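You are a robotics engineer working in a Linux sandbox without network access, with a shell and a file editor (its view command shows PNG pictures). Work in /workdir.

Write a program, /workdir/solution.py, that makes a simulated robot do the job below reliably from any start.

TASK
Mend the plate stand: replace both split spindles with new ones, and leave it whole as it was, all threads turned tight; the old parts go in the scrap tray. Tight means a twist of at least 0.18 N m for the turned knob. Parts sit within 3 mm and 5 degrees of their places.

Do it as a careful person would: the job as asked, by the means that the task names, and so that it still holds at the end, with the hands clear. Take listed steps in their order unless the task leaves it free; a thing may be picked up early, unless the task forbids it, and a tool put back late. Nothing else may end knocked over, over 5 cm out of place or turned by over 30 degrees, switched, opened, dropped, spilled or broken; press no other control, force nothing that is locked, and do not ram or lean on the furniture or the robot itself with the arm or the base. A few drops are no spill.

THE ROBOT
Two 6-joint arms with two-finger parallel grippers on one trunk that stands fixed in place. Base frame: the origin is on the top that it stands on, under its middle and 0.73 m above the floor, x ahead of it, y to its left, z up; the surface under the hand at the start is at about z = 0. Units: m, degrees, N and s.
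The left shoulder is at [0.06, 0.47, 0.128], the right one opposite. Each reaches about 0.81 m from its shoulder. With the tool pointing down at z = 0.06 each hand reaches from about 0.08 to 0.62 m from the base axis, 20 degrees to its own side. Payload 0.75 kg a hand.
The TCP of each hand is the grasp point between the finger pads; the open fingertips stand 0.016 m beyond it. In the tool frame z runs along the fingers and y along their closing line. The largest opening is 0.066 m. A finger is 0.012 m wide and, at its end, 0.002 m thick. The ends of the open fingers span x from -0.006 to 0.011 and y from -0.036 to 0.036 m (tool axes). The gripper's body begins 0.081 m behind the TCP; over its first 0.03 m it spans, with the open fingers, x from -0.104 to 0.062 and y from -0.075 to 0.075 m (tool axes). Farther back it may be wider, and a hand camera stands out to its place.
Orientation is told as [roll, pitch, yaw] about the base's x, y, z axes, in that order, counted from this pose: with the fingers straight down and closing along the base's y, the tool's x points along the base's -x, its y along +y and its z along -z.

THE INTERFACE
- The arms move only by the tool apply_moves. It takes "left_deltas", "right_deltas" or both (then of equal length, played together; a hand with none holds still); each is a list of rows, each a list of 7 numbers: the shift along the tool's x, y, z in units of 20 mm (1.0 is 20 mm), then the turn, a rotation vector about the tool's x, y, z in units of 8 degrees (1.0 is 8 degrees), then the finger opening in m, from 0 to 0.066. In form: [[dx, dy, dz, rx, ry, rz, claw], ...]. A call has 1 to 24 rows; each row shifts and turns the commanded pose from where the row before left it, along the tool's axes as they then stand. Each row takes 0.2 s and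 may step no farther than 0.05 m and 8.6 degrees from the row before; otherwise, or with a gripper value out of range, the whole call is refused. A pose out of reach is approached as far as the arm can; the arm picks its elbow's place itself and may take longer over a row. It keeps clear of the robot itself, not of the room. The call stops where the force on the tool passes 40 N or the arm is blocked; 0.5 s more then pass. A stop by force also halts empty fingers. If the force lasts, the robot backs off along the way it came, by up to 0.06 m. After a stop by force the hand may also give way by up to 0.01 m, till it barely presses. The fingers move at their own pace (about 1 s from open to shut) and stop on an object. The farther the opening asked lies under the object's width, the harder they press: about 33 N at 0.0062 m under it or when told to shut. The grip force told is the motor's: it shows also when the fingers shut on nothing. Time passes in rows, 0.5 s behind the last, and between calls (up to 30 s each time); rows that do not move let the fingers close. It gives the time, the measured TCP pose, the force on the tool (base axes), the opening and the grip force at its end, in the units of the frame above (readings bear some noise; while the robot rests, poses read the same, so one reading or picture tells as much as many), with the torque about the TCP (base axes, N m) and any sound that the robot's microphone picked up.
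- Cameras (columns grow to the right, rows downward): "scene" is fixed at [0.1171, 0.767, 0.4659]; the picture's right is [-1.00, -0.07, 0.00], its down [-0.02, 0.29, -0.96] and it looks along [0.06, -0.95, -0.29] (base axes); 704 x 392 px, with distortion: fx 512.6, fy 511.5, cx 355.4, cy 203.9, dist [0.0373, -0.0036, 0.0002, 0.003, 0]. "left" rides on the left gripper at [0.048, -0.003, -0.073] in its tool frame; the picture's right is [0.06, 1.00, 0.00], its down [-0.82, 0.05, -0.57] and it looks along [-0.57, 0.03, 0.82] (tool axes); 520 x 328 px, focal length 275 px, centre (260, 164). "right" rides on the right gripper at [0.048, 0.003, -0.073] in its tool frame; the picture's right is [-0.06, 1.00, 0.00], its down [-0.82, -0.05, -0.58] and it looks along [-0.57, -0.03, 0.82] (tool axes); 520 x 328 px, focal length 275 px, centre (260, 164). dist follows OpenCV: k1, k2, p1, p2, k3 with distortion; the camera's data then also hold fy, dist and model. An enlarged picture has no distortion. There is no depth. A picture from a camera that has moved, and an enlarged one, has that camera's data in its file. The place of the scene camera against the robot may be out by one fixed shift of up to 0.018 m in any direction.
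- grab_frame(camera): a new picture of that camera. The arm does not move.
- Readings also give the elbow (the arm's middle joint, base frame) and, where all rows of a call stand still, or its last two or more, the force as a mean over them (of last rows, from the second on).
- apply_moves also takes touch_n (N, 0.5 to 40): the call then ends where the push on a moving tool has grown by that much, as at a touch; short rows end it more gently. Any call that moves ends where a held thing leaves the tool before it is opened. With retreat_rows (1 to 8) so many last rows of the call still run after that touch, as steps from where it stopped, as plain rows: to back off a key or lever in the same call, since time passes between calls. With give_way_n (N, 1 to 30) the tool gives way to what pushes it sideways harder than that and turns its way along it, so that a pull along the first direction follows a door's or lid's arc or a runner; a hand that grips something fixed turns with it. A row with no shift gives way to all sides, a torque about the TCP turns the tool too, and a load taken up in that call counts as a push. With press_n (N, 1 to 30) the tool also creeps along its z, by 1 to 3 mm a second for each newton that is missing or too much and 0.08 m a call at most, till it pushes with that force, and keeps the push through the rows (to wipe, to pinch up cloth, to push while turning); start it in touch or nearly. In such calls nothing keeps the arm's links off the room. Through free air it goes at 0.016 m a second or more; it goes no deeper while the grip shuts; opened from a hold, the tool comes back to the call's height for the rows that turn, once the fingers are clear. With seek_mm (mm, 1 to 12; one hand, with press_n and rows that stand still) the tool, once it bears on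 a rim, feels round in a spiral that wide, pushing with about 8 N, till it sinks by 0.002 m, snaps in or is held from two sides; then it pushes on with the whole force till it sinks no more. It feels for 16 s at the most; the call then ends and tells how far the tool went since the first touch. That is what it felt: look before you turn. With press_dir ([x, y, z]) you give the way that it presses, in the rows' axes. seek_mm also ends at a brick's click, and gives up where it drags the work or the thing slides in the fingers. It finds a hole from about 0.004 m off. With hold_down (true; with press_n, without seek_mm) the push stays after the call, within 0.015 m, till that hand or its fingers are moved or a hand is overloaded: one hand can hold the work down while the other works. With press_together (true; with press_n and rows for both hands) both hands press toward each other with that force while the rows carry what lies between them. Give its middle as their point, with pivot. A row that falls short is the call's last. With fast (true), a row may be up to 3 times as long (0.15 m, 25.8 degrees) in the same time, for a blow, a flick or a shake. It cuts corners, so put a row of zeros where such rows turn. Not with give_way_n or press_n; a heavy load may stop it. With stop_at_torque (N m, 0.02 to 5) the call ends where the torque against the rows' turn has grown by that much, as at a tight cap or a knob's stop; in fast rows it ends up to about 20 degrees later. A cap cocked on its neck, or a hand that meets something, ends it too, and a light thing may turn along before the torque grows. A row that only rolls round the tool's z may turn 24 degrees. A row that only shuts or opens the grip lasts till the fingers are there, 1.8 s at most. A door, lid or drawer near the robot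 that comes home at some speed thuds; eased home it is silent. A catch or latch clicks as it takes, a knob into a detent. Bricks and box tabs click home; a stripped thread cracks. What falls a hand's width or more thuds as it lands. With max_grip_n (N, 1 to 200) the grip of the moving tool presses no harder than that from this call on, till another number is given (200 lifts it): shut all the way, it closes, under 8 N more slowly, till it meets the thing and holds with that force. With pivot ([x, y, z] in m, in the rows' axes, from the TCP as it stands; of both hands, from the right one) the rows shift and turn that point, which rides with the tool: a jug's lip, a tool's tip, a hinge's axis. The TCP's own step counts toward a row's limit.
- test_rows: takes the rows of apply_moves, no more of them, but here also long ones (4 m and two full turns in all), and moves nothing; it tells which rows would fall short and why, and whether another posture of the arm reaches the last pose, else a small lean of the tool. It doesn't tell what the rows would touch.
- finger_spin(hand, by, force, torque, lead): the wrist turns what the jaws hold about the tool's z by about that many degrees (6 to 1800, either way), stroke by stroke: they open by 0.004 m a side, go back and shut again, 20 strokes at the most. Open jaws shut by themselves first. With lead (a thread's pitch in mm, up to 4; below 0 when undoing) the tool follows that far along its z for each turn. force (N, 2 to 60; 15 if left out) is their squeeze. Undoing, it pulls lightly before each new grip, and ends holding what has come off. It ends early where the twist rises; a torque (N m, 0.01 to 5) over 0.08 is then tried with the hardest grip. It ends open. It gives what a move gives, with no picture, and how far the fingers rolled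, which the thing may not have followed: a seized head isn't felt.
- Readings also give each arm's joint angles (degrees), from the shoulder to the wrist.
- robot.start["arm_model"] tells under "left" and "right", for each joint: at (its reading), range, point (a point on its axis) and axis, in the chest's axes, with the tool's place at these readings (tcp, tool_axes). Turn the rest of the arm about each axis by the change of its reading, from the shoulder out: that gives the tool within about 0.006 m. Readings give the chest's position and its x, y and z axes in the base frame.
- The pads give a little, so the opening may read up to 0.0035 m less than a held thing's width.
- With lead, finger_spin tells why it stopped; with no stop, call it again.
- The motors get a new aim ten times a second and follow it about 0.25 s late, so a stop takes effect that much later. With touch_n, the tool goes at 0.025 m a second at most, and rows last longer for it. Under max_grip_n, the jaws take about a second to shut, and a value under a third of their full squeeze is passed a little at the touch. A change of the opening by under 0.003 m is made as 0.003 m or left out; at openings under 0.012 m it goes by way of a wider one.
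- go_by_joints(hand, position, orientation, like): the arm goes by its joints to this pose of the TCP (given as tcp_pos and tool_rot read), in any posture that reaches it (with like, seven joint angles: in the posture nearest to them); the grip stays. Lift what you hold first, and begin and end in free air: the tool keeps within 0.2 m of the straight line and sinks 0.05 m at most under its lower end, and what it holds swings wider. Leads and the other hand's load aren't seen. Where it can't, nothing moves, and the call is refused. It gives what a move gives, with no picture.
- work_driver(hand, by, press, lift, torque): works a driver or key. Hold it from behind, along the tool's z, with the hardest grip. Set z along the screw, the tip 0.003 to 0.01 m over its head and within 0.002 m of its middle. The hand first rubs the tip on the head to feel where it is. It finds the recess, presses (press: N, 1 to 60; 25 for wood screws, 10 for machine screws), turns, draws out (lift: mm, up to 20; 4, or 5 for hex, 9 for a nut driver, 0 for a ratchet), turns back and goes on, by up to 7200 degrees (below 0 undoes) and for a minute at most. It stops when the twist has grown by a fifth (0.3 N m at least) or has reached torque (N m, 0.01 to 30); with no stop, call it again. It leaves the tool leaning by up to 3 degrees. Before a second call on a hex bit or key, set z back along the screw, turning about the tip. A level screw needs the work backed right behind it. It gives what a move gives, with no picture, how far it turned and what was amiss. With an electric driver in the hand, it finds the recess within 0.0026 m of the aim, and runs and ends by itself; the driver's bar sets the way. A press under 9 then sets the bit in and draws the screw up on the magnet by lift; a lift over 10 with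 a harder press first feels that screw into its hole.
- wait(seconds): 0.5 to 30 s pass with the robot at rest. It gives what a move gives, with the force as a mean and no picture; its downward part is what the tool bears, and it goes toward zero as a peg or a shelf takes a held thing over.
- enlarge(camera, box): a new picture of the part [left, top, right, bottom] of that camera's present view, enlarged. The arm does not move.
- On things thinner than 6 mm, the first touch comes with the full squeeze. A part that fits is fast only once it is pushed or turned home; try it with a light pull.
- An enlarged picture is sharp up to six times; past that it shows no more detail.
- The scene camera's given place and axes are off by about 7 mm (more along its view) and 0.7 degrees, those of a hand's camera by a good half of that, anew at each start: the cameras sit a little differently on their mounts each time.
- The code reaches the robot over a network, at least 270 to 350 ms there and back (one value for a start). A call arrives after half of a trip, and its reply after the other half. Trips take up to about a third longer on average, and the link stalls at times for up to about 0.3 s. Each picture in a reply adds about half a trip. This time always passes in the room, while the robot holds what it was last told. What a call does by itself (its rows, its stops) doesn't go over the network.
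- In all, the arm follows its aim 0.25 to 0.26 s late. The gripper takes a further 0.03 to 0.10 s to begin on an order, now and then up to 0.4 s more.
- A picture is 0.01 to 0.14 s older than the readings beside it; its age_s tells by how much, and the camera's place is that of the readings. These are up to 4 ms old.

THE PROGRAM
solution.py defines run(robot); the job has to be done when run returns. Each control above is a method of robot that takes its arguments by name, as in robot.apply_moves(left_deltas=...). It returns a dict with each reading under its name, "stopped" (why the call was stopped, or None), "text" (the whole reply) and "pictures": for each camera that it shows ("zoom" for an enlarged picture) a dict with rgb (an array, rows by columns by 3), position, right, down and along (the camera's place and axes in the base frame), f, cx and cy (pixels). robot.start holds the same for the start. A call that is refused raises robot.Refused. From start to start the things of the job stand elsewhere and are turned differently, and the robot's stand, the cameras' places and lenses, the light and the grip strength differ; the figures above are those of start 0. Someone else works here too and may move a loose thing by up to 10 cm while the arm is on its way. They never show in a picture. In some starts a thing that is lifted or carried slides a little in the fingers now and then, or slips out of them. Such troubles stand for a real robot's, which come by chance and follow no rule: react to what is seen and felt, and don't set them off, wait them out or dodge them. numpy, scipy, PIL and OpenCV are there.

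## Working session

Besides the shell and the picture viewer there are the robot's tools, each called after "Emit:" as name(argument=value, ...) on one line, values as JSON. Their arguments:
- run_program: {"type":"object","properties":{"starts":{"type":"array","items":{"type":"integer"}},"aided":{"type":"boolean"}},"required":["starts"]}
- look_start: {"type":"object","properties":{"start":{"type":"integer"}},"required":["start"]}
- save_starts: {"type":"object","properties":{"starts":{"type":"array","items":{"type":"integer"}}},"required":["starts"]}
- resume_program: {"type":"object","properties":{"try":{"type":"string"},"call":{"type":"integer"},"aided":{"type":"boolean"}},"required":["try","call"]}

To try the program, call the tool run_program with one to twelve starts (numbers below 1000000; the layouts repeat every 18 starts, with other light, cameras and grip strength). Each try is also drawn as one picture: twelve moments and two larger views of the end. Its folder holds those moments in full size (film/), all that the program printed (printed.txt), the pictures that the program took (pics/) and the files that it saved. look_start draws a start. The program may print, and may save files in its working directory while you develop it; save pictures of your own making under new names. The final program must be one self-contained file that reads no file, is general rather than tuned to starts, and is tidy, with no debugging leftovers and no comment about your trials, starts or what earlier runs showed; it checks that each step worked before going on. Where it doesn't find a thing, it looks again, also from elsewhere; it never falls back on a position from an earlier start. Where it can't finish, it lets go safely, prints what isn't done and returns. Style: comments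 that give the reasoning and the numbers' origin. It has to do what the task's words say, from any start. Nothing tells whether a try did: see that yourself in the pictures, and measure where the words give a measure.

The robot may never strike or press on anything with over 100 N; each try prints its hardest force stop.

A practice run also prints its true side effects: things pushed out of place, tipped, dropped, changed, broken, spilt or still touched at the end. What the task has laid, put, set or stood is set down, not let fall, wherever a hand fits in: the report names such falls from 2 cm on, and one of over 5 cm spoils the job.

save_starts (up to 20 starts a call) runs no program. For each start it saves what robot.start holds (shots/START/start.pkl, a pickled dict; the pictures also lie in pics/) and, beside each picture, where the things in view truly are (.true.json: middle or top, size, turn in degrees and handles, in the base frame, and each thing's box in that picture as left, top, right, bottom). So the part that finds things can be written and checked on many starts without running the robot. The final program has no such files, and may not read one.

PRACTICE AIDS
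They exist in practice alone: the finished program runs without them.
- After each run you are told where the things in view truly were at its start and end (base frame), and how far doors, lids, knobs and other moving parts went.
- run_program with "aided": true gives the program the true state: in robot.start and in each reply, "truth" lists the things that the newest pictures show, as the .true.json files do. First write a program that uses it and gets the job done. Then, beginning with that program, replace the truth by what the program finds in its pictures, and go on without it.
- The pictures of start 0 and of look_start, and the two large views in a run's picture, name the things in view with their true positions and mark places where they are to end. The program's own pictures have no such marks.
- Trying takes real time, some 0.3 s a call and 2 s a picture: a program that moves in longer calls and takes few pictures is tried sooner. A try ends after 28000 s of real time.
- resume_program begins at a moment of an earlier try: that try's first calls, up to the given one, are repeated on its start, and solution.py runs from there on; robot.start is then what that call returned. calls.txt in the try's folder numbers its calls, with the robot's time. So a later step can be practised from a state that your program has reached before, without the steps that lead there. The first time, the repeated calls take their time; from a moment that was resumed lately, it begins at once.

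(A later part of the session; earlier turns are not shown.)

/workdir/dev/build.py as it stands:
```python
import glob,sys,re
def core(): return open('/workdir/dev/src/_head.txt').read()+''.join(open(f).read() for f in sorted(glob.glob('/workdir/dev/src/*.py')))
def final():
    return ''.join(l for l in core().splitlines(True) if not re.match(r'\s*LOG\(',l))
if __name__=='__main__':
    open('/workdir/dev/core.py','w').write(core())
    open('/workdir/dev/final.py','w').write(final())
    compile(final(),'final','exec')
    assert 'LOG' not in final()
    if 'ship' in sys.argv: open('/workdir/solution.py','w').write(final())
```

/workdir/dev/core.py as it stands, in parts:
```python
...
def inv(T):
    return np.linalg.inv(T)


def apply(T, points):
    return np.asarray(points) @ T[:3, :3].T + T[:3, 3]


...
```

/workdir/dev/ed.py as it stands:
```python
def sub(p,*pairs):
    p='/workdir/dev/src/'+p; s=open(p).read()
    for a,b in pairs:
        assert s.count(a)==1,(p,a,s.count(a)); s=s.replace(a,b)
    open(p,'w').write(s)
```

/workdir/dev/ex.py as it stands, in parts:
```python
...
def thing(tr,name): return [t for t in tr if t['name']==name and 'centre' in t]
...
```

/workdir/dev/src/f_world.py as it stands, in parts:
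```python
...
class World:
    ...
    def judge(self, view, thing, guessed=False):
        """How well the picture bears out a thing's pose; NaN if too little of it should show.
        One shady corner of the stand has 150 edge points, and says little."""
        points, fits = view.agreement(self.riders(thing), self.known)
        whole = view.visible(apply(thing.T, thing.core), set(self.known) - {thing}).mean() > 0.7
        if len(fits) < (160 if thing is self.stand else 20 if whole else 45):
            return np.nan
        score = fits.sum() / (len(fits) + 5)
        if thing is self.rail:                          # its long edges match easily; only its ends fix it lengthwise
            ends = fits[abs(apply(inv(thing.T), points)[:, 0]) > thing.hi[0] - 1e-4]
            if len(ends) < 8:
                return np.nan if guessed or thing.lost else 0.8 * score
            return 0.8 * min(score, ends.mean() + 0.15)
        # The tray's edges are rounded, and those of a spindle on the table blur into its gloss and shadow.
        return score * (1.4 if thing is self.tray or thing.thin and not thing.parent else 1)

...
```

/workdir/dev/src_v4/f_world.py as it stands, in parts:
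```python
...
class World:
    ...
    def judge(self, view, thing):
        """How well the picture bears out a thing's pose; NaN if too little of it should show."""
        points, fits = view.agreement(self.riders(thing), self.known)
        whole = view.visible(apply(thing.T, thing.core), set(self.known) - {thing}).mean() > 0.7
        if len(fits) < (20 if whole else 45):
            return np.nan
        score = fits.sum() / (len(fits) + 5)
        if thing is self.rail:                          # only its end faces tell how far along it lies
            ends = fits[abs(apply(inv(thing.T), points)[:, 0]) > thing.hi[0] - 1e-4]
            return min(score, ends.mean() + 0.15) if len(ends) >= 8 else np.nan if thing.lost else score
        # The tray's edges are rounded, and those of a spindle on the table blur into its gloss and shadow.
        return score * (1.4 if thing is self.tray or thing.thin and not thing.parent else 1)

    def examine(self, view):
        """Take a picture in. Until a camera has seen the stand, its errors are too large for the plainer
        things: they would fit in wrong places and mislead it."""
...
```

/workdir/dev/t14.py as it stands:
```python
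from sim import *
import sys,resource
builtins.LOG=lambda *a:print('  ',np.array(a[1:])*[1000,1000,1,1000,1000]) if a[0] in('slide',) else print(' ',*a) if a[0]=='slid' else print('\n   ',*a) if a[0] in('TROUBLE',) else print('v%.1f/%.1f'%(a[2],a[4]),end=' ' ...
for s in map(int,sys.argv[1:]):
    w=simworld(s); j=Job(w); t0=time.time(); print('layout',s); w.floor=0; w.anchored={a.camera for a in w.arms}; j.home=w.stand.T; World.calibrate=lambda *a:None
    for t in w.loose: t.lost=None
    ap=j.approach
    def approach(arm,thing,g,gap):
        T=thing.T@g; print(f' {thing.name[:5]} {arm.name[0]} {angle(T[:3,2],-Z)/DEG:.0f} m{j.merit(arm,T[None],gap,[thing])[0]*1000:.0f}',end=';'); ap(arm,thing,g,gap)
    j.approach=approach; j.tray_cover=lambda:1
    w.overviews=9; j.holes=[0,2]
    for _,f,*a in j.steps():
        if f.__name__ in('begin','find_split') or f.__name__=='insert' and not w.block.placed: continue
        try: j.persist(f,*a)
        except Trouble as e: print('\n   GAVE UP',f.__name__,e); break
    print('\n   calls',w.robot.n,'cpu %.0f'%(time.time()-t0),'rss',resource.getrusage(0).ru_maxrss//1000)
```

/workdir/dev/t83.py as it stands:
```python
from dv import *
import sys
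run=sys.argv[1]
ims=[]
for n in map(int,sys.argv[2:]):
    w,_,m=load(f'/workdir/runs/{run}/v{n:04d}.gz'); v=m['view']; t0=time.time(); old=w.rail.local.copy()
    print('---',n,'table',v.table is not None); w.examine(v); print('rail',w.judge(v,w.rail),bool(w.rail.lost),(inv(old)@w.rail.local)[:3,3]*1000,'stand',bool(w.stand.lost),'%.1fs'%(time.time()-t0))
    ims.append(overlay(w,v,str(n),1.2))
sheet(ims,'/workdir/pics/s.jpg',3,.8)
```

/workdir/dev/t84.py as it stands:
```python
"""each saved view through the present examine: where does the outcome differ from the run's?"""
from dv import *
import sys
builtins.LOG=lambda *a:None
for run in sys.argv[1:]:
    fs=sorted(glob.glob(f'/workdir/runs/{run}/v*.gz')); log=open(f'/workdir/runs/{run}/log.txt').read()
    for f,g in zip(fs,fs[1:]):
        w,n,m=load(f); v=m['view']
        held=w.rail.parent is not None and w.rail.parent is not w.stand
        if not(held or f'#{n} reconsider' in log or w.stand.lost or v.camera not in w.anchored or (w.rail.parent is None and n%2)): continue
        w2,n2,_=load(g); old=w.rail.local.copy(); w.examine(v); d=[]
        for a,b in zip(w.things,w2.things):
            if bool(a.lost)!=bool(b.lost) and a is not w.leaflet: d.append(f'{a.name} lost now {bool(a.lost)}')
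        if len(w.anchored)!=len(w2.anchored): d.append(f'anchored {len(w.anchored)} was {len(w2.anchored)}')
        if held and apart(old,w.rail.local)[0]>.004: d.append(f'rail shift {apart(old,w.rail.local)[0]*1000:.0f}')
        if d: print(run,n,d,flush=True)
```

```bash
cd /workdir/dev; export OPENBLAS_NUM_THREADS=1; PYTHONPATH=. python3 - <<'E'
from ed import sub
sub('f_world.py',('''        if thing is self.rail:                          # its long edges match easily; only its ends fix it lengthwise
            ends = fits[abs(apply(inv(thing.T), points)[:, 0]) > thing.hi[0] - 1e-4]
            if len(ends) < 8:
                return np.nan if guessed or thing.lost else 0.8 * score
            return 0.8 * min(score, ends.mean() + 0.15)
''','''        if thing is self.rail:                          # only its end faces tell how far along it lies
            ends = fits[abs(apply(inv(thing.T), points)[:, 0]) > thing.hi[0] - 1e-4]
            if len(ends) >= 8:
                score = min(score, ends.mean() + 0.15)
            elif guessed or thing.lost:
                return np.nan
            return score * (0.8 if thing.parent else 1)     # seen from close by, its long edges match too easily
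'''))
E
python3 build.py; python3 t83.py 057_start822 365 379 396; python3 t84.py 057_start820; python3 t14.py 17 5
```

```text
--- 365 table True
#0 reconsider top rail False [ 0.87  0.87 -0.  ] 0.008
rail nan True [-0.01  5.41  0.  ] stand False 0.6s
--- 379 table True
#0 reconsider top rail False [0.47 0.47 0.47 0.35 0.36 0.35 0.36 0.35 0.35 0.35 0.21 0.2  0.18 0.17 0.15 0.13 0.12 0.09] 0.078
rail 0.4711010159917769 False [78.39  0.18  0.04] stand False 3.0s
--- 396 table True
#0 reconsider top rail True [0.6  0.6  0.6  0.47 0.46 0.2  0.17 0.14 0.16 0.14 0.14 0.16 0.15 0.13 0.12 0.12 0.11 0.07] 0.046
rail 0.5993125222712425 False [45.86 -0.21  0.16] stand False 2.9s
057_start820 394 ['top rail lost now True']
layout 17
   [16.07  1.18 -9.31 38.32 38.32]
 plate r 0 m14; knob l 0 m12; knob r 0 m14; top r l 35 m12; old s r 40 m13; old s r 60 m14; new s l 30 m14;v3.4/0.5  new s l 25 m14;v3.3/0.6  top r l 35 m12;v3.5/0.7  knob l 0 m14;v3.6/0.8  knob l 0 m13; knob r 0 m14;v3.5/0.5  knob r 0 m14;  slid 0.0285625270461932 9.309904637904483

   calls 414 cpu 23 rss 119
layout 5
   [-14.47  16.3    3.35  45.56  45.56]
 plate l 0 m14; knob l 0 m13; knob l 0 m13; top r l 40 m12; old s l 50 m14; old s l 55 m14; new s l 30 m14;v3.4/0.6  new s l 35 m14;v3.5/0.9  top r l 40 m10;v3.5/0.8  knob l 0 m14;v3.5/0.5  knob l 0 m13; knob l 0 m14;v3.4/0.4  knob l 0 m14;  slid 0.025705745711931207 3.349171022643007

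   calls 416 cpu 25 rss 124
```

```bash
cd /workdir/dev; export OPENBLAS_NUM_THREADS=1; python3 t83.py 057_start820 394 ; grep -n -E "^#(38[0-9]|39[0-9]|40[0-9]) " ../runs/057_start820/log.txt | cut -c1-220 | head -40
```

```text
--- 394 table True
#0 reconsider top rail False [ 0.63  0.56  0.41 -0.36] 0.013
#0 reconsider scrap tray False [0.33 0.35 0.33 0.22 0.11 0.07] 0.001
rail 0.6387587630895422 True [ 0.7  12.33 -0.  ] stand False 3.1s
88:#385 reconsider top rail False [0.35 0.32 0.32 0.27 0.22 0.08] 0.146
89:#385 TROUBLE replace_rail the top rail is not where it was
101:#393 reconsider top rail True [0.51 0.5  0.5  0.48 0.11] 0.013
102:#393 reconsider knob False [0.42 0.35 0.42 0.41 0.41 0.36] 0.002
103:#394 reconsider top rail False [ 0.63  0.56  0.41 -0.36] 0.013
104:#394 reconsider scrap tray False [0.35 0.33 0.32 0.17 0.14 0.08] 0.001
105:#405 reconsider top rail False [ 0.48  0.31  0.3  -0.    0.04  0.01] 0.054
106:#405 TROUBLE replace_rail the top rail is not where it was
```

View /workdir/pics/s.jpg

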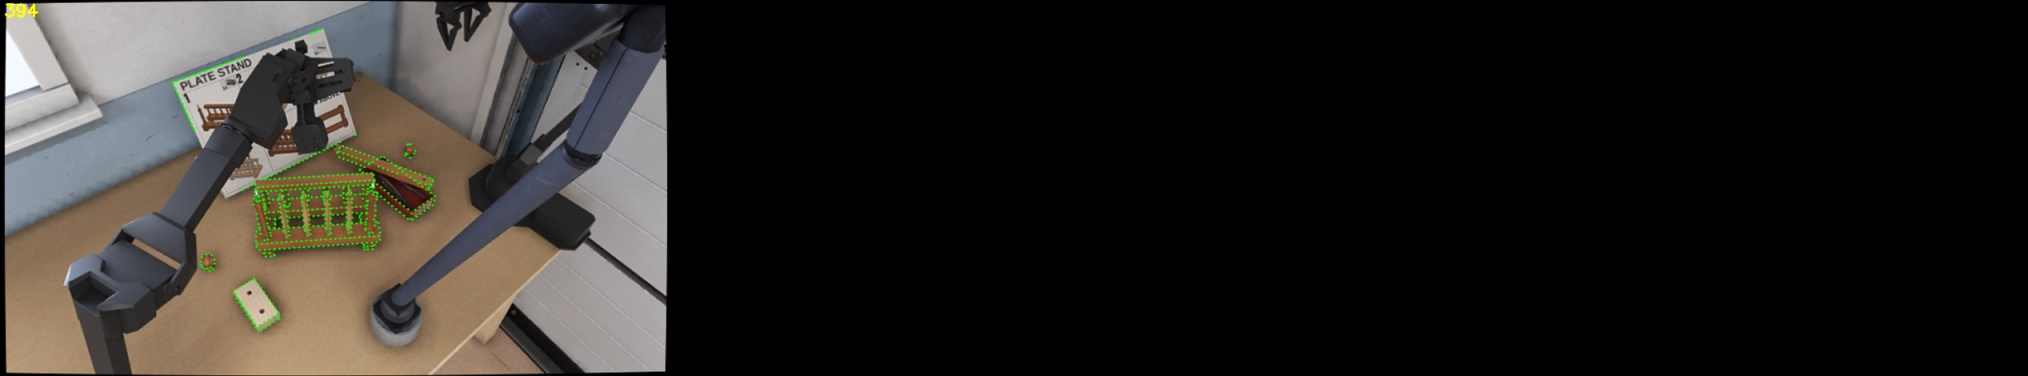

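```bash
cd /workdir/dev; rm -rf src_v5; cp -r src src_v5; python3 build.py ship; cd ..; awk 'length>120{print FILENAME": "FNR": "length}' solution.py; wc -l solution.py; python3 -m pyflakes solution.py 2>&1 | head; grep -n -i -E "LOG|truth|open\(|pickle|debug|trial|start [0-9]" solution.py; sed -n 1,30p solution.py
```

```text
2109 solution.py
python3.13: No module named pyflakes
299:# Colours as log(red / green), log(green / blue) and log(brightness), each less that of the table in
576:        tones = np.log(self.smooth) @ TONES
589:        rgb = np.log(self.smooth[u[..., 1].astype(int), u[..., 0].astype(int)])
653:    changed = np.minimum(np.linalg.norm(np.log(view.smooth / shut.smooth) @ TONES, axis=2), 0.4)
654:    cues = np.stack([np.log(view.smooth.mean(2)), -changed], -1)
1286:    def trials(self, view, thing):
1328:        """Take the best of the trials. A new place on the table counts once a second picture bears it
1331:        trials = self.trials(view, thing)
1332:        if not trials:
1334:        score, state = trials[0]
1480:# The thread, found by trial: 1 mm a turn, and it lets go of a knob 6 mm above the rail.
"""Mend the plate stand: unscrew its two knobs, lift the top rail off, lay the two split spindles in the
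scrap tray, put the new ones in, put the rail back and screw the knobs on tight.

All things are found in the pictures by their shapes and colours, and are followed from picture to picture
by one filter that also learns the errors of the arms and cameras. One hand works while the other lends its
camera for a view from the side. Each step checks its outcome and can be begun again after a mishap.
"""
import contextlib
import functools
import itertools

import cv2
import numpy as np
from scipy.spatial.transform import Rotation

MM, DEG = 0.001, np.pi / 180
X, Y, Z = np.eye(3)


class Trouble(Exception):
    """A step did not work. It is tried again a few times, from a new look at things."""


class Slipped(Trouble):
    """What a hand held has left its fingers."""


# ---------------------------------------------------------------- geometry
# Poses are 4 x 4 matrices. Most functions take stacks of them, so that many can be weighed at once.
```

```bash
cd /workdir/dev; cat src/e_arm.py
```

```text
# ------------------------------------------------------------------- an arm

OPEN = 0.066
# Balls (x, y, z, r in mm, tool frame) that cover a finger, y from its pad, and the gripper's body.
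FINGER_BALLS = np.array([(1, 2, 13, 3.5), (6, 2, 13, 3.5), (-2, 4, 3, 5.5), (7, 4, 3, 5.5),
                         (-5, 7, -9, 7.5), (8, 7, -9, 7.5), (-7, 11, -23, 10), (9, 11, -23, 10),
                         (-8, 14, -42, 16), (14, 14, -42, 16), (6, 12, -62, 26)])
BODY_BALLS = np.array([(x, y, -104, 24) for x in (-82, -50, -18, 12, 40) for y in (-52, -17, 17, 52)]
                      + [(48, 0, -80, 14), (-70, 0, -140, 35), (0, 0, -150, 48), (0, 0, -200, 45)])


def camera_pose(picture):
    axes = np.column_stack([picture["right"], picture["down"], picture["along"]])
    return pose(picture["position"], Rotation.from_matrix(axes).as_matrix())


class Lag:
    """How far each joint rests from its command: an offset, a sag with the links' weight, and friction
    against the way it last moved. Learnt as the arm moves, from values seen on small test steps."""
    SCATTER = np.array([0.09, 0.11, 0.13, 0.1, 0.15, 0.14]) * DEG      # the joints stick and slip by this much

    def __init__(self):
        sag, friction = (0, -0.14, -0.17, 0, 0, 0), (0.28, 0.5, 0.48, 0.15, 0.2, 0.3)
        self.mean = np.column_stack([np.zeros(6), sag, friction]) * DEG
        self.P = np.tile(np.diag([0.5, 0.1, 0.12])**2, (6, 1, 1)) * DEG**2

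    @staticmethod
    def terms(q, way):
        return np.column_stack([np.ones(6), weight_torque(q), way])

    def __call__(self, q, way):
        return (self.terms(q, way) * self.mean).sum(1)

    def learn(self, q, way, lag, travel):
        """Returns the offsets found: by so much the command is not where it was believed to be."""
        self.P[:, 0, 0] += (0.01 * travel)**2 + (0.02 * DEG)**2
        h = self.terms(q, way)
        Ph = np.einsum("jab,jb->ja", self.P, h)
        gain = Ph / ((h * Ph).sum(1) + self.SCATTER**2)[:, None] * abs(way)[:, None]
        self.mean += gain * (lag - self(q, way))[:, None]
        self.P -= gain[:, :, None] * Ph[:, None, :]
        offsets, self.mean[:, 0] = self.mean[:, 0].copy(), 0
        return offsets

    def forget_offsets(self):
        self.P[:, 0, 0] += (0.5 * DEG)**2


class Arm:
    """Moves one hand to true poses. It plans in the joints, where friction and sag can be undone."""

    def __init__(self, world, name):
        self.world, self.robot, self.name = world, world.robot, name
        side = 1 if name == "left" else -1
        self.shoulder = pose((0.06, 0.47 * side, 0.128))
        # Joint ranges with a margin. The first joint meets the trunk at 78 degrees inwards, and the
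        # elbow is kept well off straight, where its angle can't be told from the tool's pose.
        swing = (-76.5, 65) if side > 0 else (-65, 76.5)
        self.limits = np.array([swing, (-40, 67), (28, 165), (-170, 170), (12, 123), (-170, 170)]).T * DEG
        self.base = Frame(world.filter, None, self.shoulder, spread(4, 1))
        self.joints = Joints(world.filter, self.base)
        self.tool = Frame(world.filter, self.joints, np.eye(4), np.zeros(6))    # what the model misses here
        self.lag = Lag()
        self.held, self.grip = None, OPEN
        self.read(self.robot.start)
        # The camera's pose on the hand: first as it is told, then as it was found each time.
        self.mounts = [inv(self.reading) @ camera_pose(self.robot.start["pictures"][name])]
        self.camera = Frame(world.filter, self.tool, self.mounts[0], MOUNT)
        self.anchor()

    @property
    def T(self):
        return self.tool.T

    @property
    def q_true(self):
        return self.joints.true(self.q)

    def read(self, reply):
        def value(key):
            return np.array(reply[f"{self.name}_{key}"])
        R = Rotation.from_euler("xyz", value("tool_rot"), degrees=True).as_matrix() @ DOWN
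        self.reading = pose(value("tcp_pos"), R)
        self.gap, self.squeeze = float(value("finger_gap")), float(value("grip_force"))
        self.force, self.torque = value("ft_force"), value("ft_torque")
        self.q = inverse(inv(self.shoulder) @ self.reading, UPPER + FORE - 1e-6)
        # What the arm's model misses (0.7 mm, 0.3 degrees) changes as the joints move, over some 15 degrees.
        kept = np.exp(-np.linalg.norm(self.q - self.joints.q) / (15 * DEG))
        P, k = self.world.filter.P, self.tool.k
        P[k, :] *= kept
        P[:, k] *= kept
        self.tool.local = between(np.eye(4), self.tool.local, kept)
        self.tool.loosen(spread(0.7, 0.3) * np.sqrt(1 - kept**2))
        self.joints.q = self.q

    def solve(self, T):
        """The true joint angles for a true tool pose."""
        return inverse(inv(self.base.T) @ T @ inv(self.tool.local))

    def slack(self, q):
        """How far true joint angles keep from their limits; below zero out of reach."""
        read = q - self.joints.local[:6]
        return np.nan_to_num(np.minimum(read - self.limits[0], self.limits[1] - read).min(-1), nan=-1)

    def balls(self, q, gap, load=()):
        """World balls (..., n, 4) that cover the arm at true joint angles `q`, with `load` in its hand."""
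        fingers = [(FINGER_BALLS * MM + [0, gap / 2, 0, 0]) * [1, side, 1, 1] for side in (-1, 1)]
        hand = np.vstack([*fingers, BODY_BALLS * MM, np.reshape(load, (-1, 4))])
        elbow, wrist, _, _, D, _ = chain(q)
        points = wrist[..., None, :] + (hand[:, :3] + HAND * Z) @ np.swapaxes(D, -1, -2)
        links = [elbow * t for t in (0.6, 0.8, 1)] + [elbow + (wrist - elbow) * t for t in (0.2, 0.4, 0.6, 0.8)]
        points = apply(self.base.T, np.concatenate([points, np.stack(links, -2)], -2))
        radii = np.r_[hand[:, 3], [0.045] * len(links)]
        return np.concatenate([points, np.broadcast_to(radii[:, None], points.shape[:-1] + (1,))], -1)

    def load(self, thing=None, grasp=None):
        """The balls of a thing held with `grasp` (its pose in the tool's frame); by default of what is held."""
        if thing is None:
            if self.held is None:
                return ()
            thing, grasp = self.held, self.held.local
        balls = thing.balls()
        return np.column_stack([apply(grasp, balls[:, :3]), balls[:, 3]])

    def send(self, rows, **options):
        """Returns whether all rows ran."""
        for i in range(0, len(rows), 24):
            try:
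                reply = self.robot.apply_moves(**{f"{self.name}_deltas": rows[i:i + 24]}, **options)
            except self.robot.Refused as refusal:
                self.anchor()
                raise Trouble(f"a move of the {self.name} hand was refused: {refusal}") from refusal
            ran = not reply["stopped"] and "short" not in reply["text"]
            self.world.read(reply)
            if not ran:
                self.anchor()
            self.world.check_grips()
            if not ran:
                return False
        return True

    def rows_to(self, command):
        """The rows that take the command to new joint angles: one, unless that would pass a row's limits."""
        A, B, self.command = forward(self.command), forward(command), command
        count = int(np.max(np.divide(apart(A, B), (0.048, 8.4 * DEG)))) + 1
        poses = np.array([between(A, B, k / count) for k in range(count + 1)])
        return [np.r_[step[:3, 3] / 0.02, rotvec(step[:3, :3]) / (8 * DEG), self.grip].tolist()
                for step in inv(poses[:-1]) @ poses[1:]]

    def play(self, path, touching=False, **options):
        """Send joint readings to pass through, one a row, each with the lag added that it will meet.
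        While `touching` something, the joints' lag tells of the push and is not learnt from.
        Returns whether all rows ran."""
        start, rows, way = self.q, [], np.zeros(6)
        for q in path:
            moves = abs(q - self.aim) > 0.03 * DEG
            way, self.aim = np.where(moves, np.sign(q - self.aim), way), np.where(moves, q, self.aim)
            rows += self.rows_to(self.aim + self.lag(self.aim, way))
        self.resting = False
        if not self.send(rows, **options):
            return False
        if not touching:
            travel = np.linalg.norm(self.q - start)
            self.command = self.command - self.lag.learn(self.q, way, self.command - self.q, travel)
            self.aim = self.q
        return True

    def anchor(self):
        """At the start and after a stop, the command is only known from the readings."""
        self.aim, self.command, self.resting = self.q, self.q + self.lag(self.q, np.zeros(6)), True
        self.lag.forget_offsets()

    def legs(self, corners, step):
        """Joint readings along straight joint-space legs, close enough for one row each."""
        path = []
        for a, b in zip(corners, corners[1:]):
            fine = [forward(q) for q in np.linspace(a, b, 9)]
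            size = np.max([apart(A, B) for A, B in zip(fine, fine[1:])], 0) * 8
            path += list(np.linspace(a, b, int(max(size[0] / step, size[1] / (5.5 * DEG))) + 2)[1:])
        return [self.joints.reading(q) for q in path]

    def line(self, T, step=0.02, **options):
        """Move the tool straight to a true pose."""
        start = self.T
        distance, turned = apart(start, T)
        count = int(max(distance / step, turned / (5.5 * DEG))) + 1
        path = self.solve(np.array([between(start, T, t) for t in np.arange(1, count + 1) / count]))
        if self.slack(path).min() < -1.5 * DEG:
            raise Trouble(f"the {self.name} hand cannot reach that far")
        return self.play([self.joints.reading(q) for q in path], **options)

    def settle(self, T, tolerance=0.6 * MM, points=((0, 0, 0),), tries=8):
        """Creep up on a true pose until the `points` (tool frame) are within the tolerance; height counts
        half. Each joint that moves scatters anew, so only those are moved that are worth it."""
        for attempt in range(tries + 1):
            A, at = self.joints.jacobian()[:, self.joints.k][:, :6], apply(self.T, points)
            weight = np.array([1, 1, 0.5]) / np.sqrt(len(at))
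            J = np.vstack([(A[:3] + np.cross(A[3:].T, p).T) * weight[:, None] for p in at] + [0.04 * A[3:]])
            miss = np.r_[((apply(T, points) - at) * weight).ravel(), 0.04 * rotvec(T[:3, :3] @ self.T[:3, :3].T)]
            if np.linalg.norm(miss) < tolerance or attempt == tries:
                return np.linalg.norm(miss)
            options = []
            for used in map(np.array, itertools.islice(itertools.product((False, True), repeat=6), 1, None)):
                step = np.zeros(6)
                step[used] = np.linalg.lstsq(J[:, used], miss, rcond=None)[0]
                options.append((((miss - J @ step)**2).sum() + 0.5 * ((J * Lag.SCATTER * used)**2).sum(), step))
            self.play([self.q + min(options, key=lambda o: o[0])[1]])

    def rest(self, grip=None):
        """Put the command in the middle of the joints' friction; at its edge the arm creeps by up to
        0.5 mm a second. Then open or shut the fingers, if asked."""
        if self.resting and grip in (None, self.grip):
            return
        self.aim, rows = self.q, self.rows_to(self.q + self.lag(self.q, np.zeros(6)))
        if grip is not None:
            self.grip = grip
            rows.append([0, 0, 0, 0, 0, 0, grip])
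        self.send(rows)
        self.resting = True

    def roll(self, by, step=23 * DEG, **options):
        """Turn the last joint alone; rows that only roll may take 24 degrees."""
        count = int(abs(by) / step) + 1
        self.command = self.command + [0, 0, 0, 0, 0, by]
        ran = self.send([[0, 0, 0, 0, 0, by / count / (8 * DEG), self.grip]] * count, **options)
        self.aim = self.q
        return ran

    def room(self, T, gap, load=(), ignore=()):
        """For true tool poses, the room in m around the fingers, and around the rest of the arm; for that
        also 8 mm count for each degree that the joints keep from their limits. Below zero a pose is barred."""
        q, n = self.solve(T).reshape(-1, 6), 2 * len(FINGER_BALLS)
        room = np.repeat(self.slack(q)[:, None] * 8 * MM / DEG, 2, 1)
        able = np.flatnonzero(room[:, 1] > 0)
        for some in np.array_split(able, len(able) // 400 + 1) if len(able) else ():
            each = self.world.clearance(self, q[some], gap, load, ignore)
            room[some] = np.column_stack([each[:, :n].min(1), np.minimum(room[some, 1], each[:, n:].min(1))])
        return room.reshape(T.shape[:-2] + (2,))

    def travel(self, T, margin=0.025):
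        """Go round everything that is known to a true pose."""
        goal = self.solve(T)
        if self.slack(goal) < -1.5 * DEG:
            raise Trouble(f"the {self.name} hand cannot reach that place")
        path = [self.q] + self.legs(self.route(goal, margin), 0.03 if self.held else 0.038)
        if not self.play(path[1:]) and apart(self.T, T)[0] > 0.015:
            reached = np.linalg.norm(np.array(path) - self.q, axis=1).argmin()
            self.play(self.legs([self.q_true, self.joints.true(path[max(0, reached - 3)])], 0.02))
            raise Trouble(f"the {self.name} arm was held up on its way")

    def withdraw(self):
        """Take the hand out of the way, high up in front of its own shoulder."""
        side = np.sign(self.shoulder[1, 3])
        places = np.array([tool_pose((x, side * y, 0.34), 0) for x in (0.3, 0.25) for y in (0.44, 0.4)])
        if min(apart(self.T, T)[0] for T in places) > 0.04:
            self.travel(places[np.minimum(self.room(places, OPEN, self.load()).min(1), 0.06).argmax()])

    def route(self, goal, margin):
        """Corners of a free path in the joints: two random trees grow together, then shortcuts are taken."""
        start, rng, load, gap = self.q_true, self.world.rng, self.load(), max(self.gap, self.grip)
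        weights = np.array([0.5, 0.5, 0.4, 0.2, 0.25, 0.12])          # about m of travel per rad
        ends = np.array([start, goal])
        room = self.world.clearance(self, ends, gap, load).min(1)

        def free(a, b):
            q = np.linspace(a, b, int(np.linalg.norm((a - b) * weights) / 0.012) + 2)
            # Close to its two ends a path need be no freer than they are.
            away = np.linalg.norm((q[:, None] - ends) * weights, axis=2)
            need = np.minimum(margin, (room - 0.002 + 0.15 * away).min(1))
            return (self.world.clearance(self, q, gap, load).min(1) >= need).all()

        path, trees = [start, goal], ([[start]], [[goal]])
        for attempt in itertools.count():
            if attempt == 0 and free(start, goal):
                return path
            if attempt > 600:
                raise Trouble(f"no free way for the {self.name} arm")
            mine, other = trees[attempt % 2], trees[1 - attempt % 2]
            branch = mine[rng.integers(len(mine))]
            q = branch[-1] + rng.normal(size=6) * rng.uniform(0.02, 0.1) / weights + [0, -0.1, -0.05, 0, 0, 0]
            q = np.clip(q, *(self.limits + self.joints.local[:6]))
            if free(branch[-1], q):
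                mine.append(branch + [q])
                nearest = min(other, key=lambda b: np.linalg.norm((b[-1] - q) * weights))
                if free(q, nearest[-1]):
                    path = (mine[-1] + nearest[::-1])[::-1 if attempt % 2 else 1]
                    break
        for _ in range(40):
            s = np.sort(rng.uniform(0, len(path) - 1, 2))
            i, j = s.astype(int)
            a, b = (path[k] + (t - k) * (path[k + 1] - path[k]) for k, t in zip((i, j), s))
            if i < j and free(a, b):
                path = path[:i + 1] + [a, b] + path[j + 1:]
        corners = [start]
        while len(path) > 1:
            path = path[next((k for k in range(len(path) - 1, 1, -1) if free(path[0], path[k])), 1):]
            corners.append(path[0])
        return corners
```

```bash
cd /workdir/dev; cat src/a_geometry.py src/b_filter.py src/c_shapes.py
```

```text
import contextlib
import functools
import itertools

import cv2
import numpy as np
from scipy.spatial.transform import Rotation

MM, DEG = 0.001, np.pi / 180
X, Y, Z = np.eye(3)


class Trouble(Exception):
    """A step did not work. It is tried again a few times, from a new look at things."""


class Slipped(Trouble):
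    """What a hand held has left its fingers."""


# ---------------------------------------------------------------- geometry
# Poses are 4 x 4 matrices. Most functions take stacks of them, so that many can be weighed at once.

def turn(axis, angle):
    """Rotation about coordinate axis 0, 1 or 2."""
    c, s = np.cos(angle), np.sin(angle)
    R = np.zeros(np.shape(angle) + (3, 3))
    i, j = (axis + 1) % 3, (axis + 2) % 3
    R[..., axis, axis] = 1
    R[..., i, i] = R[..., j, j] = c
    R[..., j, i], R[..., i, j] = s, -s
    return R


def rot(vector):
    return cv2.Rodrigues(np.array(vector, float))[0]


def rotvec(R):
    return Rotation.from_matrix(R).as_rotvec()


def pose(p=(0, 0, 0), R=np.eye(3)):
    T = np.zeros(np.broadcast_shapes(np.shape(p)[:-1], R.shape[:-2]) + (4, 4))
    T[..., :3, :3], T[..., :3, 3], T[..., 3, 3] = R, p, 1
    return T


def flat(x, y, yaw, z=0):
    return pose(np.stack(np.broadcast_arrays(x, y, z), -1), turn(2, yaw))


def inv(T):
    return np.linalg.inv(T)


def apply(T, points):
    return np.asarray(points) @ T[:3, :3].T + T[:3, 3]


def raised(T, height):
    return pose(height * Z) @ T


def unit(v):
    return v / (np.linalg.norm(v, axis=-1, keepdims=True) + 1e-12)


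def heading(v):
    return np.arctan2(v[..., 1], v[..., 0])


def yaw_of(T):
    """How a thing is turned on the table. Whichever way it rests, its y axis tells."""
    return heading(T[:3, 1]) - np.pi / 2


def spins(T, count=48):
    """Poses of a round thing, each turned about its own axis in equal steps."""
    return (T[..., None, :, :] @ flat(0, 0, np.arange(count) * 2 * np.pi / count)).reshape(-1, 4, 4)


def angle(a, b):
    return np.arccos(np.clip((unit(a) * unit(b)).sum(-1), -1, 1))


def apart(A, B):
    """Distance and angle between two poses."""
    return np.linalg.norm(A[:3, 3] - B[:3, 3]), np.linalg.norm(rotvec(A[:3, :3].T @ B[:3, :3]))


def between(A, B, t):
    R = A[:3, :3] @ rot(t * rotvec(A[:3, :3].T @ B[:3, :3]))
    return pose((1 - t) * A[:3, 3] + t * B[:3, 3], R)


def adjoint(T):
    """Maps a small shift and turn in the frame T to one about the world's origin."""
    R = T[:3, :3]
    return np.block([[R, np.cross(T[:3, 3], R.T).T], [np.zeros((3, 3)), R]])


def spread(shift, tilt):
    """Six standard deviations from mm and degrees, each one number or three."""
    return np.r_[np.broadcast_to(shift, 3) * MM, np.broadcast_to(tilt, 3) * DEG]


DOWN = np.diag([-1., 1, -1])        # the tool's axes at roll, pitch and yaw 0


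def tool_pose(p, yaw, tilt=0, roll=0):
    """The fingers point down, and by `tilt` towards the heading `yaw`."""
    return pose(p, turn(2, yaw) @ turn(1, -tilt) @ turn(0, roll) @ DOWN)


# -------------------------------------------------------------- kinematics
# Link sizes as robot.start["arm_model"] gives them. The upper arm is cranked.
UPPER, FORE, HAND, CRANK = 0.30594, 0.3, 0.1997, 11.31 * DEG


def chain(q):
    """Elbow, wrist and the link rotations in the shoulder's frame."""
    q = np.moveaxis(np.asarray(q), -1, 0)
    A = turn(2, q[0])
    elbow = (A @ turn(1, q[1] + CRANK))[..., 2] * UPPER
    B = A @ turn(1, q[1] + q[2])
    C = B @ turn(2, q[3]) @ turn(1, q[4])
    return elbow, elbow + B[..., 2] * FORE, A, B, C @ turn(2, q[5]), C


def forward(q):
    _, wrist, _, _, D, _ = chain(q)
    return pose(wrist + D[..., 2] * HAND, D)


def inverse(T, beyond=np.nan):
    """The elbow-up joint angles for a tool pose in the shoulder's frame. Where the wrist would be too
    far from the shoulder, it is taken to be `beyond` away; by default the angles are NaN then."""
    w = T[..., :3, 3] - T[..., :3, 2] * HAND
    d = np.linalg.norm(w, axis=-1)
    d = np.where((0.05 < d) & (d < UPPER + FORE), d, beyond)
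    swing, lean = heading(w), angle(w, Z)
    upper = lean - np.arccos((UPPER**2 + d * d - FORE**2) / (2 * UPPER * d)) - CRANK
    fore = lean + np.arccos((FORE**2 + d * d - UPPER**2) / (2 * FORE * d))
    M = turn(1, -fore) @ turn(2, -swing) @ T[..., :3, :3]
    return np.stack([swing, upper, fore - upper, heading(M[..., 2]), np.arccos(np.clip(M[..., 2, 2], -1, 1)),
                     np.arctan2(M[..., 2, 1], -M[..., 2, 0])], -1)


def joint_axes(q):
    """Each joint's axis and a point on it."""
    elbow, wrist, A, B, D, C = chain(q)
    return (np.array([Z, A[:, 1], A[:, 1], B[:, 2], C[:, 1], D[:, 2]]),
            np.array([0 * Z, 0 * Z, elbow, wrist, wrist, wrist]))


def weight_torque(q):
    """Torque of the links' weight on each joint; rough masses do, as the give is estimated."""
    axes, points = joint_axes(q)
    hand = points[3] + chain(q)[4] @ [-0.015, 0, 0.07]
    torque = np.zeros(6)
    for last, mass, at in ((1, 0.8, points[2] / 2), (2, 0.6, (points[2] + points[3]) / 2), (5, 0.9, hand)):
        torque[:last + 1] += (axes * np.cross(at - points, -9.81 * mass * Z)).sum(1)[:last + 1]
    return torque


# -------------------------------------------------------------- estimation
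# The readings are millimetres and degrees off, and the tenons need better than a millimetre.
# So one Kalman filter holds the errors of both arms and all cameras together with the poses
# of all things, and every picture refines all of them. Its z = 0 is the table top.

class Filter:
    SIZE = 160

    def __init__(self):
        self.P = np.zeros((self.SIZE, self.SIZE))
        self.frames, self.used = [], 0

    def claim(self, frame, sigma):
        k = slice(self.used, self.used + len(sigma))
        self.used = k.stop
        self.P[k, k] = np.diag(sigma**2)
        self.frames.append(frame)
        return k

    def root(self):
        """S with S S' = P: errors are S z with z of unit spread."""
        value, vector = np.linalg.eigh(self.P)
        keep = value > 1e-14
        return vector[:, keep] * np.sqrt(value[keep])

    def correct(self, dx):
        for frame in self.frames:
            frame.correct(dx[frame.k])

    def save(self):
        return self.P.copy(), [(f.parent, f.local.copy()) for f in self.frames]

    def restore(self, saved):
        self.P = saved[0].copy()
        for frame, (parent, local) in zip(self.frames, saved[1]):
            frame.parent, frame.local = parent, local.copy()


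class Frame:
    """An uncertain pose `local` in its parent frame (None is the table)."""

    def __init__(self, filter_, parent, local, sigma):
        self.filter, self.parent, self.local = filter_, parent, local
        self.k = filter_.claim(self, sigma)

    @property
    def T(self):
        return self.local if self.parent is None else self.parent.T @ self.local

    @property
    def p(self):
        return self.T[:3, 3]

    def jacobian(self):
        """How the frame moves in the world with each of the filter's errors."""
        A = np.zeros((6, Filter.SIZE)) if self.parent is None else self.parent.jacobian()
        A[:, self.k] += adjoint(self.T)
        return A

    def correct(self, dx):
        self.local = self.local @ pose(dx[:3], rot(dx[3:]))

    def loosen(self, sigma, about=None):
        """It may have moved by so much, along and about the table's axes or those of the world pose `about`."""
        A = adjoint(inv(self.T) @ (pose(self.p) if about is None else about))
        self.filter.P[self.k, self.k] += A * sigma**2 @ A.T

    def doubt(self, point):
        """The covariance of where a point on this frame lies in the world."""
        A = self.jacobian()
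        J = A[:3] + np.cross(A[3:].T, point).T
        return J @ self.filter.P @ J.T

    def put(self, parent, local, sigma):
        """Forget what was known of this pose and start from a new one."""
        self.parent, self.local = parent, local
        self.filter.P[self.k, :] = self.filter.P[:, self.k] = 0
        self.loosen(sigma)

    def attach(self, parent, twin=np.eye(4)):
        """Ride on another frame from now on, with all that is known kept. A symmetric thing may be
        counted in another of its equal poses, its `twin`."""
        T, A = self.T @ twin, self.jacobian()
        if parent is not None:
            A = A - parent.jacobian()
        M = np.eye(Filter.SIZE)
        M[self.k] = adjoint(inv(T)) @ A
        self.filter.P = M @ self.filter.P @ M.T
        self.parent, self.local = parent, T if parent is None else inv(parent.T) @ T


class Joints(Frame):
    """An arm's chain. `local` holds each joint's zero error, and its give in rad per N m."""

    def __init__(self, filter_, shoulder):
        sigma = np.array([2, 2, 2, 2, 2, 2, 0, 0.4, 0.4, 1, 1, 0]) * DEG
        super().__init__(filter_, shoulder, np.zeros(12), sigma)
        self.q = np.zeros(6)

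    def true(self, q):
        return q + self.local[:6] + self.local[6:] * weight_torque(q)

    def reading(self, q_true):
        q = q_true - self.local[:6]
        for _ in range(2):
            q = q + q_true - self.true(q)
        return q

    @property
    def T(self):
        return self.parent.T @ forward(self.true(self.q))

    def jacobian(self):
        axes, points = joint_axes(self.true(self.q))
        J = adjoint(self.parent.T) @ np.vstack([np.cross(points, axes).T, axes.T])
        A = self.parent.jacobian()
        A[:, self.k] += np.hstack([J, J * weight_torque(self.q)])
        return A

    def correct(self, dx):
        self.local = self.local + dx


# ------------------------------------------------------------------ shapes

# Colours as log(red / green), log(green / blue) and log(brightness), each less that of the table in
# the same picture, so that light and colour cast drop out. Means and spreads, measured in pictures.
TABLE, WOOD, DARK, PALE, RED, PAPER = range(6)
PAINTS = np.array([[(0, 0, -0.08), (0.03, 0.03, 0.28)], [(0.21, 0.15, -0.38), (0.06, 0.06, 0.38)],
                   [(0, -0.07, -0.95), (0.06, 0.08, 0.35)], [(-0.055, -0.095, 0.27), (0.025, 0.03, 0.17)],
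                   [(0.65, -0.17, -0.75), (0.17, 0.06, 0.4)], [(-0.14, -0.2, 0.25), (0.04, 0.045, 0.3)],
                   [(0, -0.1, -0.4), (0.3, 0.3, 1)]], np.float32)           # the last is anything else


class Thing(Frame):
    """A rigid thing of boxes (two corners) and lathe-turned parts (x, y, profile of r and z), in mm.
    If `edged` boxes are given, only their edges are looked for. It lies on the table in one of its `rests`."""

    def __init__(self, filter_, name, boxes=(), lathes=(), edged=None, rests=(np.eye(4),), paint=WOOD):
        super().__init__(filter_, None, np.eye(4), np.zeros(6))
        self.name, self.rests, self.paint = name, np.array(rests), paint
        self.placed = False             # whether there is a pose for it at all
        self.fallen = False
        self.lost = None                # while its pose is in doubt: the centre, reach and swing of the search
        self.boxes = np.array(boxes, float).reshape(-1, 2, 3) * MM
        self.lathes = [(np.array([x, y]) * MM, np.array(p, float) * MM) for x, y, p in lathes]
        hulls = [[[*(o - p[:, 0].max()), p[0, 1]], [*(o + p[:, 0].max()), p[-1, 1]]] for o, p in self.lathes]
        self.hulls = np.concatenate([self.boxes, np.reshape(hulls, (-1, 2, 3))])
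        self.lo, self.hi = self.hulls[:, 0].min(0), self.hulls[:, 1].max(0)
        self.thin = np.median(self.hi - self.lo) < 0.015
        self.edged = self.boxes if edged is None else np.array(edged) * MM
        # Points well inside the thing: from any side, the picture has its paint there.
        rng = np.random.default_rng(0)
        core = [a + (b - a) * rng.uniform(0.1, 0.9, (int(np.sort(b - a)[1:].prod()**0.3 * 125), 3))
                for a, b in self.edged]
        core += [(*o, z) for o, p in self.lathes for z in np.arange(p[0, 1] + 0.008, p[-1, 1] - 0.006, 0.012)]
        self.core = np.vstack(core)

    def lay(self, rest):
        """Take in that it lies on the table in that rest: its height and two tilts are known from that."""
        T, filter_ = self.T @ inv(rest), self.filter
        H = (adjoint(pose(-T[:3, 3])) @ self.jacobian())[2:5]
        gain = filter_.P @ H.T @ inv(H @ filter_.P @ H.T + 1e-9 * np.eye(3))
        filter_.correct(gain @ np.r_[-T[2, 3], np.cross(T[:3, 2], Z)[:2]])
        filter_.P = filter_.P - gain @ H @ filter_.P
        T = self.T @ inv(rest)
        self.local = flat(*T[:2, 3], yaw_of(T)) @ rest

    @property
    def middle(self):
        return apply(self.T, (self.lo + self.hi) / 2)

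    def corners(self):
        return np.array(list(itertools.product(*zip(self.lo, self.hi))))

    def marks(self):
        """Its boxes' corners and its axes' ends in the world: the same set for poses that look the same."""
        return apply(self.T, [p for box in self.boxes for p in itertools.product(*box.T)]
                     + [(*o, z) for o, profile in self.lathes for z in profile[[0, -1], 1]])

    def outline(self, eye, step):
        """Points on the edges that face `eye`, `step` rad apart, and their tangents, in the thing's frame."""
        ends = []
        for box, a, i, j in itertools.product(self.edged, range(3), (0, 1), (0, 1)):
            u, v = (a + 1) % 3, (a + 2) % 3
            if (eye[u] > box[i, u]) == i or (eye[v] > box[j, v]) == j:
                ends.append(box.copy()[None])
                ends[-1][..., u], ends[-1][..., v] = box[i, u], box[j, v]
        for o, profile in self.lathes:
            def on(k, a):
                r, z = profile[k, 0], profile[k, 1]
                return np.stack(np.broadcast_arrays(o[0] + r * np.cos(a + phi), o[1] + r * np.sin(a + phi), z), -1)

            rho, phi = np.hypot(*(eye[:2] - o)) + 1e-9, heading(eye[:2] - o)
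            (r, z), (dr, dz) = profile[:-1].T, np.diff(profile, axis=0).T
            limit = dz * r + dr * (eye[2] - z)              # a cone shows where dz rho cos(a) passes this
            k = np.flatnonzero(abs(limit) < dz * rho)[:, None]
            ends += [on(k + [0, 1], side * np.arccos(limit[k] / dz[k] / rho)) for side in (-1, 1)]
            shows = np.outer(dz * rho, np.cos((np.arange(48) + 0.5) * np.pi / 24)) > limit[:, None]
            k, a = np.nonzero((shows[1:] != shows[:-1]) & (dr[:-1] * dz[1:] > dz[:-1] * dr[1:])[:, None])
            ends.append(on(k[:, None] + 1, (a[:, None] + [0, 1]) * np.pi / 24))         # the convex rims
        a, b = np.concatenate(ends).swapaxes(0, 1)
        sweep = np.r_[0, np.cumsum(angle(a - eye, b - eye))]
        t, k = np.modf(np.interp(np.arange(step / 2, sweep[-1], step), sweep, np.arange(len(sweep))))
        k = k.astype(int)
        return a[k] + t[:, None] * (b - a)[k], unit(b - a)[k]

    def hides(self, eye, points, grow=-0.3 * MM):
        """Which of the points (own frame) the thing covers as seen from `eye`."""
        d = points - eye
        d[abs(d) < 1e-9] = 1e-9
        hidden = np.zeros(len(d), bool)

        def crosses(box, rays):
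            t0, t1 = (box[0] - grow - eye) / rays, (box[1] + grow - eye) / rays
            enter, leave = np.minimum(t0, t1).max(1), np.maximum(t0, t1).min(1)
            return (enter < leave) & (enter < 1) & (leave > 0)

        for box in self.boxes:
            hidden |= crosses(box, d)
        for (o, profile), hull in zip(self.lathes, self.hulls[len(self.boxes):]):
            near = np.flatnonzero(crosses(hull, d))
            e, rays = eye[:2] - o, d[near]
            levels = np.linspace(profile[0, 1] + 2e-4, profile[-1, 1] - 2e-4, 24)
            closest = -(rays[:, :2] @ e) / (rays[:, :2]**2).sum(1)
            t = np.clip(np.column_stack([closest, (levels - eye[2]) / rays[:, 2:]]), 0, 1)
            r = np.interp(eye[2] + t * rays[:, 2:], profile[:, 1], profile[:, 0], -1, -1)
            hidden[near] |= (np.hypot(e[0] + t * rays[:, :1], e[1] + t * rays[:, 1:2]) < r + grow).any(1)
        return hidden

    def distance(self, points, solid=False):
        """Distance of world points from the thing or, if `solid`, from the box around it; below zero inside."""
        p = apply(inv(self.T), points)[..., None, :]
        if solid:
            out = np.maximum(self.lo - p, p - self.hi)[..., 0, :]
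            return np.linalg.norm(np.maximum(out, 0), axis=-1) + np.minimum(out.max(-1), 0)
        out, n = np.maximum(self.hulls[:, 0] - p, p - self.hulls[:, 1]), len(self.boxes)
        low, high = self.hulls[n:, 0, :2], self.hulls[n:, 1, :2]        # turned parts count as cylinders
        out[..., n:, 0] = np.linalg.norm(p[..., :2] - (low + high) / 2, axis=-1) - (high - low)[:, 0] / 2
        out[..., n:, 1] = -1
        return (np.linalg.norm(np.maximum(out, 0), axis=-1) + np.minimum(out.max(-1), 0)).min(-1)

    def balls(self):
        """A row of balls (x, y, z, r) that stands for a slim thing when it is carried."""
        size = self.hi - self.lo
        r, axis = np.sort(size)[1] / 2, np.eye(3)[size.argmax()]
        steps = np.linspace(-1, 1, int(size.max() / r / 1.5) + 1) * (size.max() / 2 - r)
        return np.column_stack([(self.lo + self.hi) / 2 + np.outer(steps, axis), np.full(len(steps), r)])

    def footprint(self):
        """Points of the box around the thing that cover the table under it, as it usually rests."""
        counts = np.where(abs(self.rests[0][2, :3]) > 0.7, 1, (self.hi - self.lo) // 0.03 + 2).astype(int)
        return np.array(list(itertools.product(*map(np.linspace, self.lo, self.hi, counts))))


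def lying(radius, middle, slope=0):
    """A round thing on its side, with the point `middle` mm up its axis over the origin."""
    return pose(np.array([-middle, 0, radius]) * MM, turn(1, np.pi / 2 - slope * DEG))


# Sizes in mm, measured from close pictures. The stand's x runs along it, y from front to back.
ROW_Y, POST_X, HOLE_X = -45, (-118, 118), (-70.5, -23.5, 23.5, 70.5)
SEAT_Z, BASE_Z, RAIL_Z, KNOB_Z, STUD_Z = 22, 36, 156, 176, 188
POST = [(0, 36), (10.5, 36), (10.5, 52), (8, 57), (10.3, 63), (8.3, 71), (10, 96), (8.3, 121), (10.3, 129), (8, 135),
        (10.5, 140), (10.5, 156), (0, 156)]
STUD = [(0, 156), (3, 156), (3, 188), (0, 188)]
DOWEL = [(0, 36), (5.5, 36), (5.5, 101), (0, 101)]
STAND = dict(
    boxes=[[(-140, -65, 12), (140, -25, 36)], [(-140, 25, 12), (140, 65, 36)], [(-126, -75, 0), (-102.5, 75, 12)],
           [(102.5, -75, 0), (126, 75, 12)], [(-135, 33.4, 101), (135, 57, 115)]],
    lathes=[(x, ROW_Y, part) for x in POST_X for part in (POST, STUD)]
    + [(x, 45, DOWEL) for x in (-117.5, *HOLE_X, 117.5)])
RAIL = dict(boxes=[[(-135, -13, 0), (135, 13, 20)]])
KNOB = dict(lathes=[(0, 0, [(0, 0), (11, 0), (11, 4), (8.5, 8), (14.5, 14), (14.5, 26.3), (8, 33), (0, 35)])],
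            rests=[np.eye(4), lying(14.5, 17)])
HALF_SPINDLE = [(0, 0), (3, 0), (4, 1.5), (4, 14), (6.5, 14), (6.5, 22), (4.8, 26), (6.2, 31), (5, 37), (6.5, 64)]
SPINDLE = dict(lathes=[(0, 0, HALF_SPINDLE + [(r, 148 - z) for r, z in HALF_SPINDLE[::-1]])], rests=[lying(6.5, 74)])
BLOCK = dict(boxes=[[(-25, -50, 0), (25, 50, 22)]], paint=PALE)
SPARE_PLACES = (0, -26, 8), (0, 26, 8)
TRAY = dict(boxes=[[(-40.5, -94, 0), (40.5, 94, 4)], [(-40.5, -94, 0), (-37, 94, 32)], [(37, -94, 0), (40.5, 94, 32)],
                   [(-40.5, -94, 0), (40.5, -90, 32)], [(-40.5, 90, 0), (40.5, 94, 32)]],
            edged=[[(-40.5, -94, 0), (40.5, 94, 32)]], paint=RED)
# The leaflet is a board that leans back by 30 degrees; the box behind its face covers its prop and foot.
LEAFLET = dict(boxes=[[(-210, 0, 0), (210, 170, 302)]], edged=[[(-210, 0, 0), (210, 1, 302)]],
               rests=[pose(4 * MM * Z, turn(0, -30 * DEG))], paint=PAPER)
```

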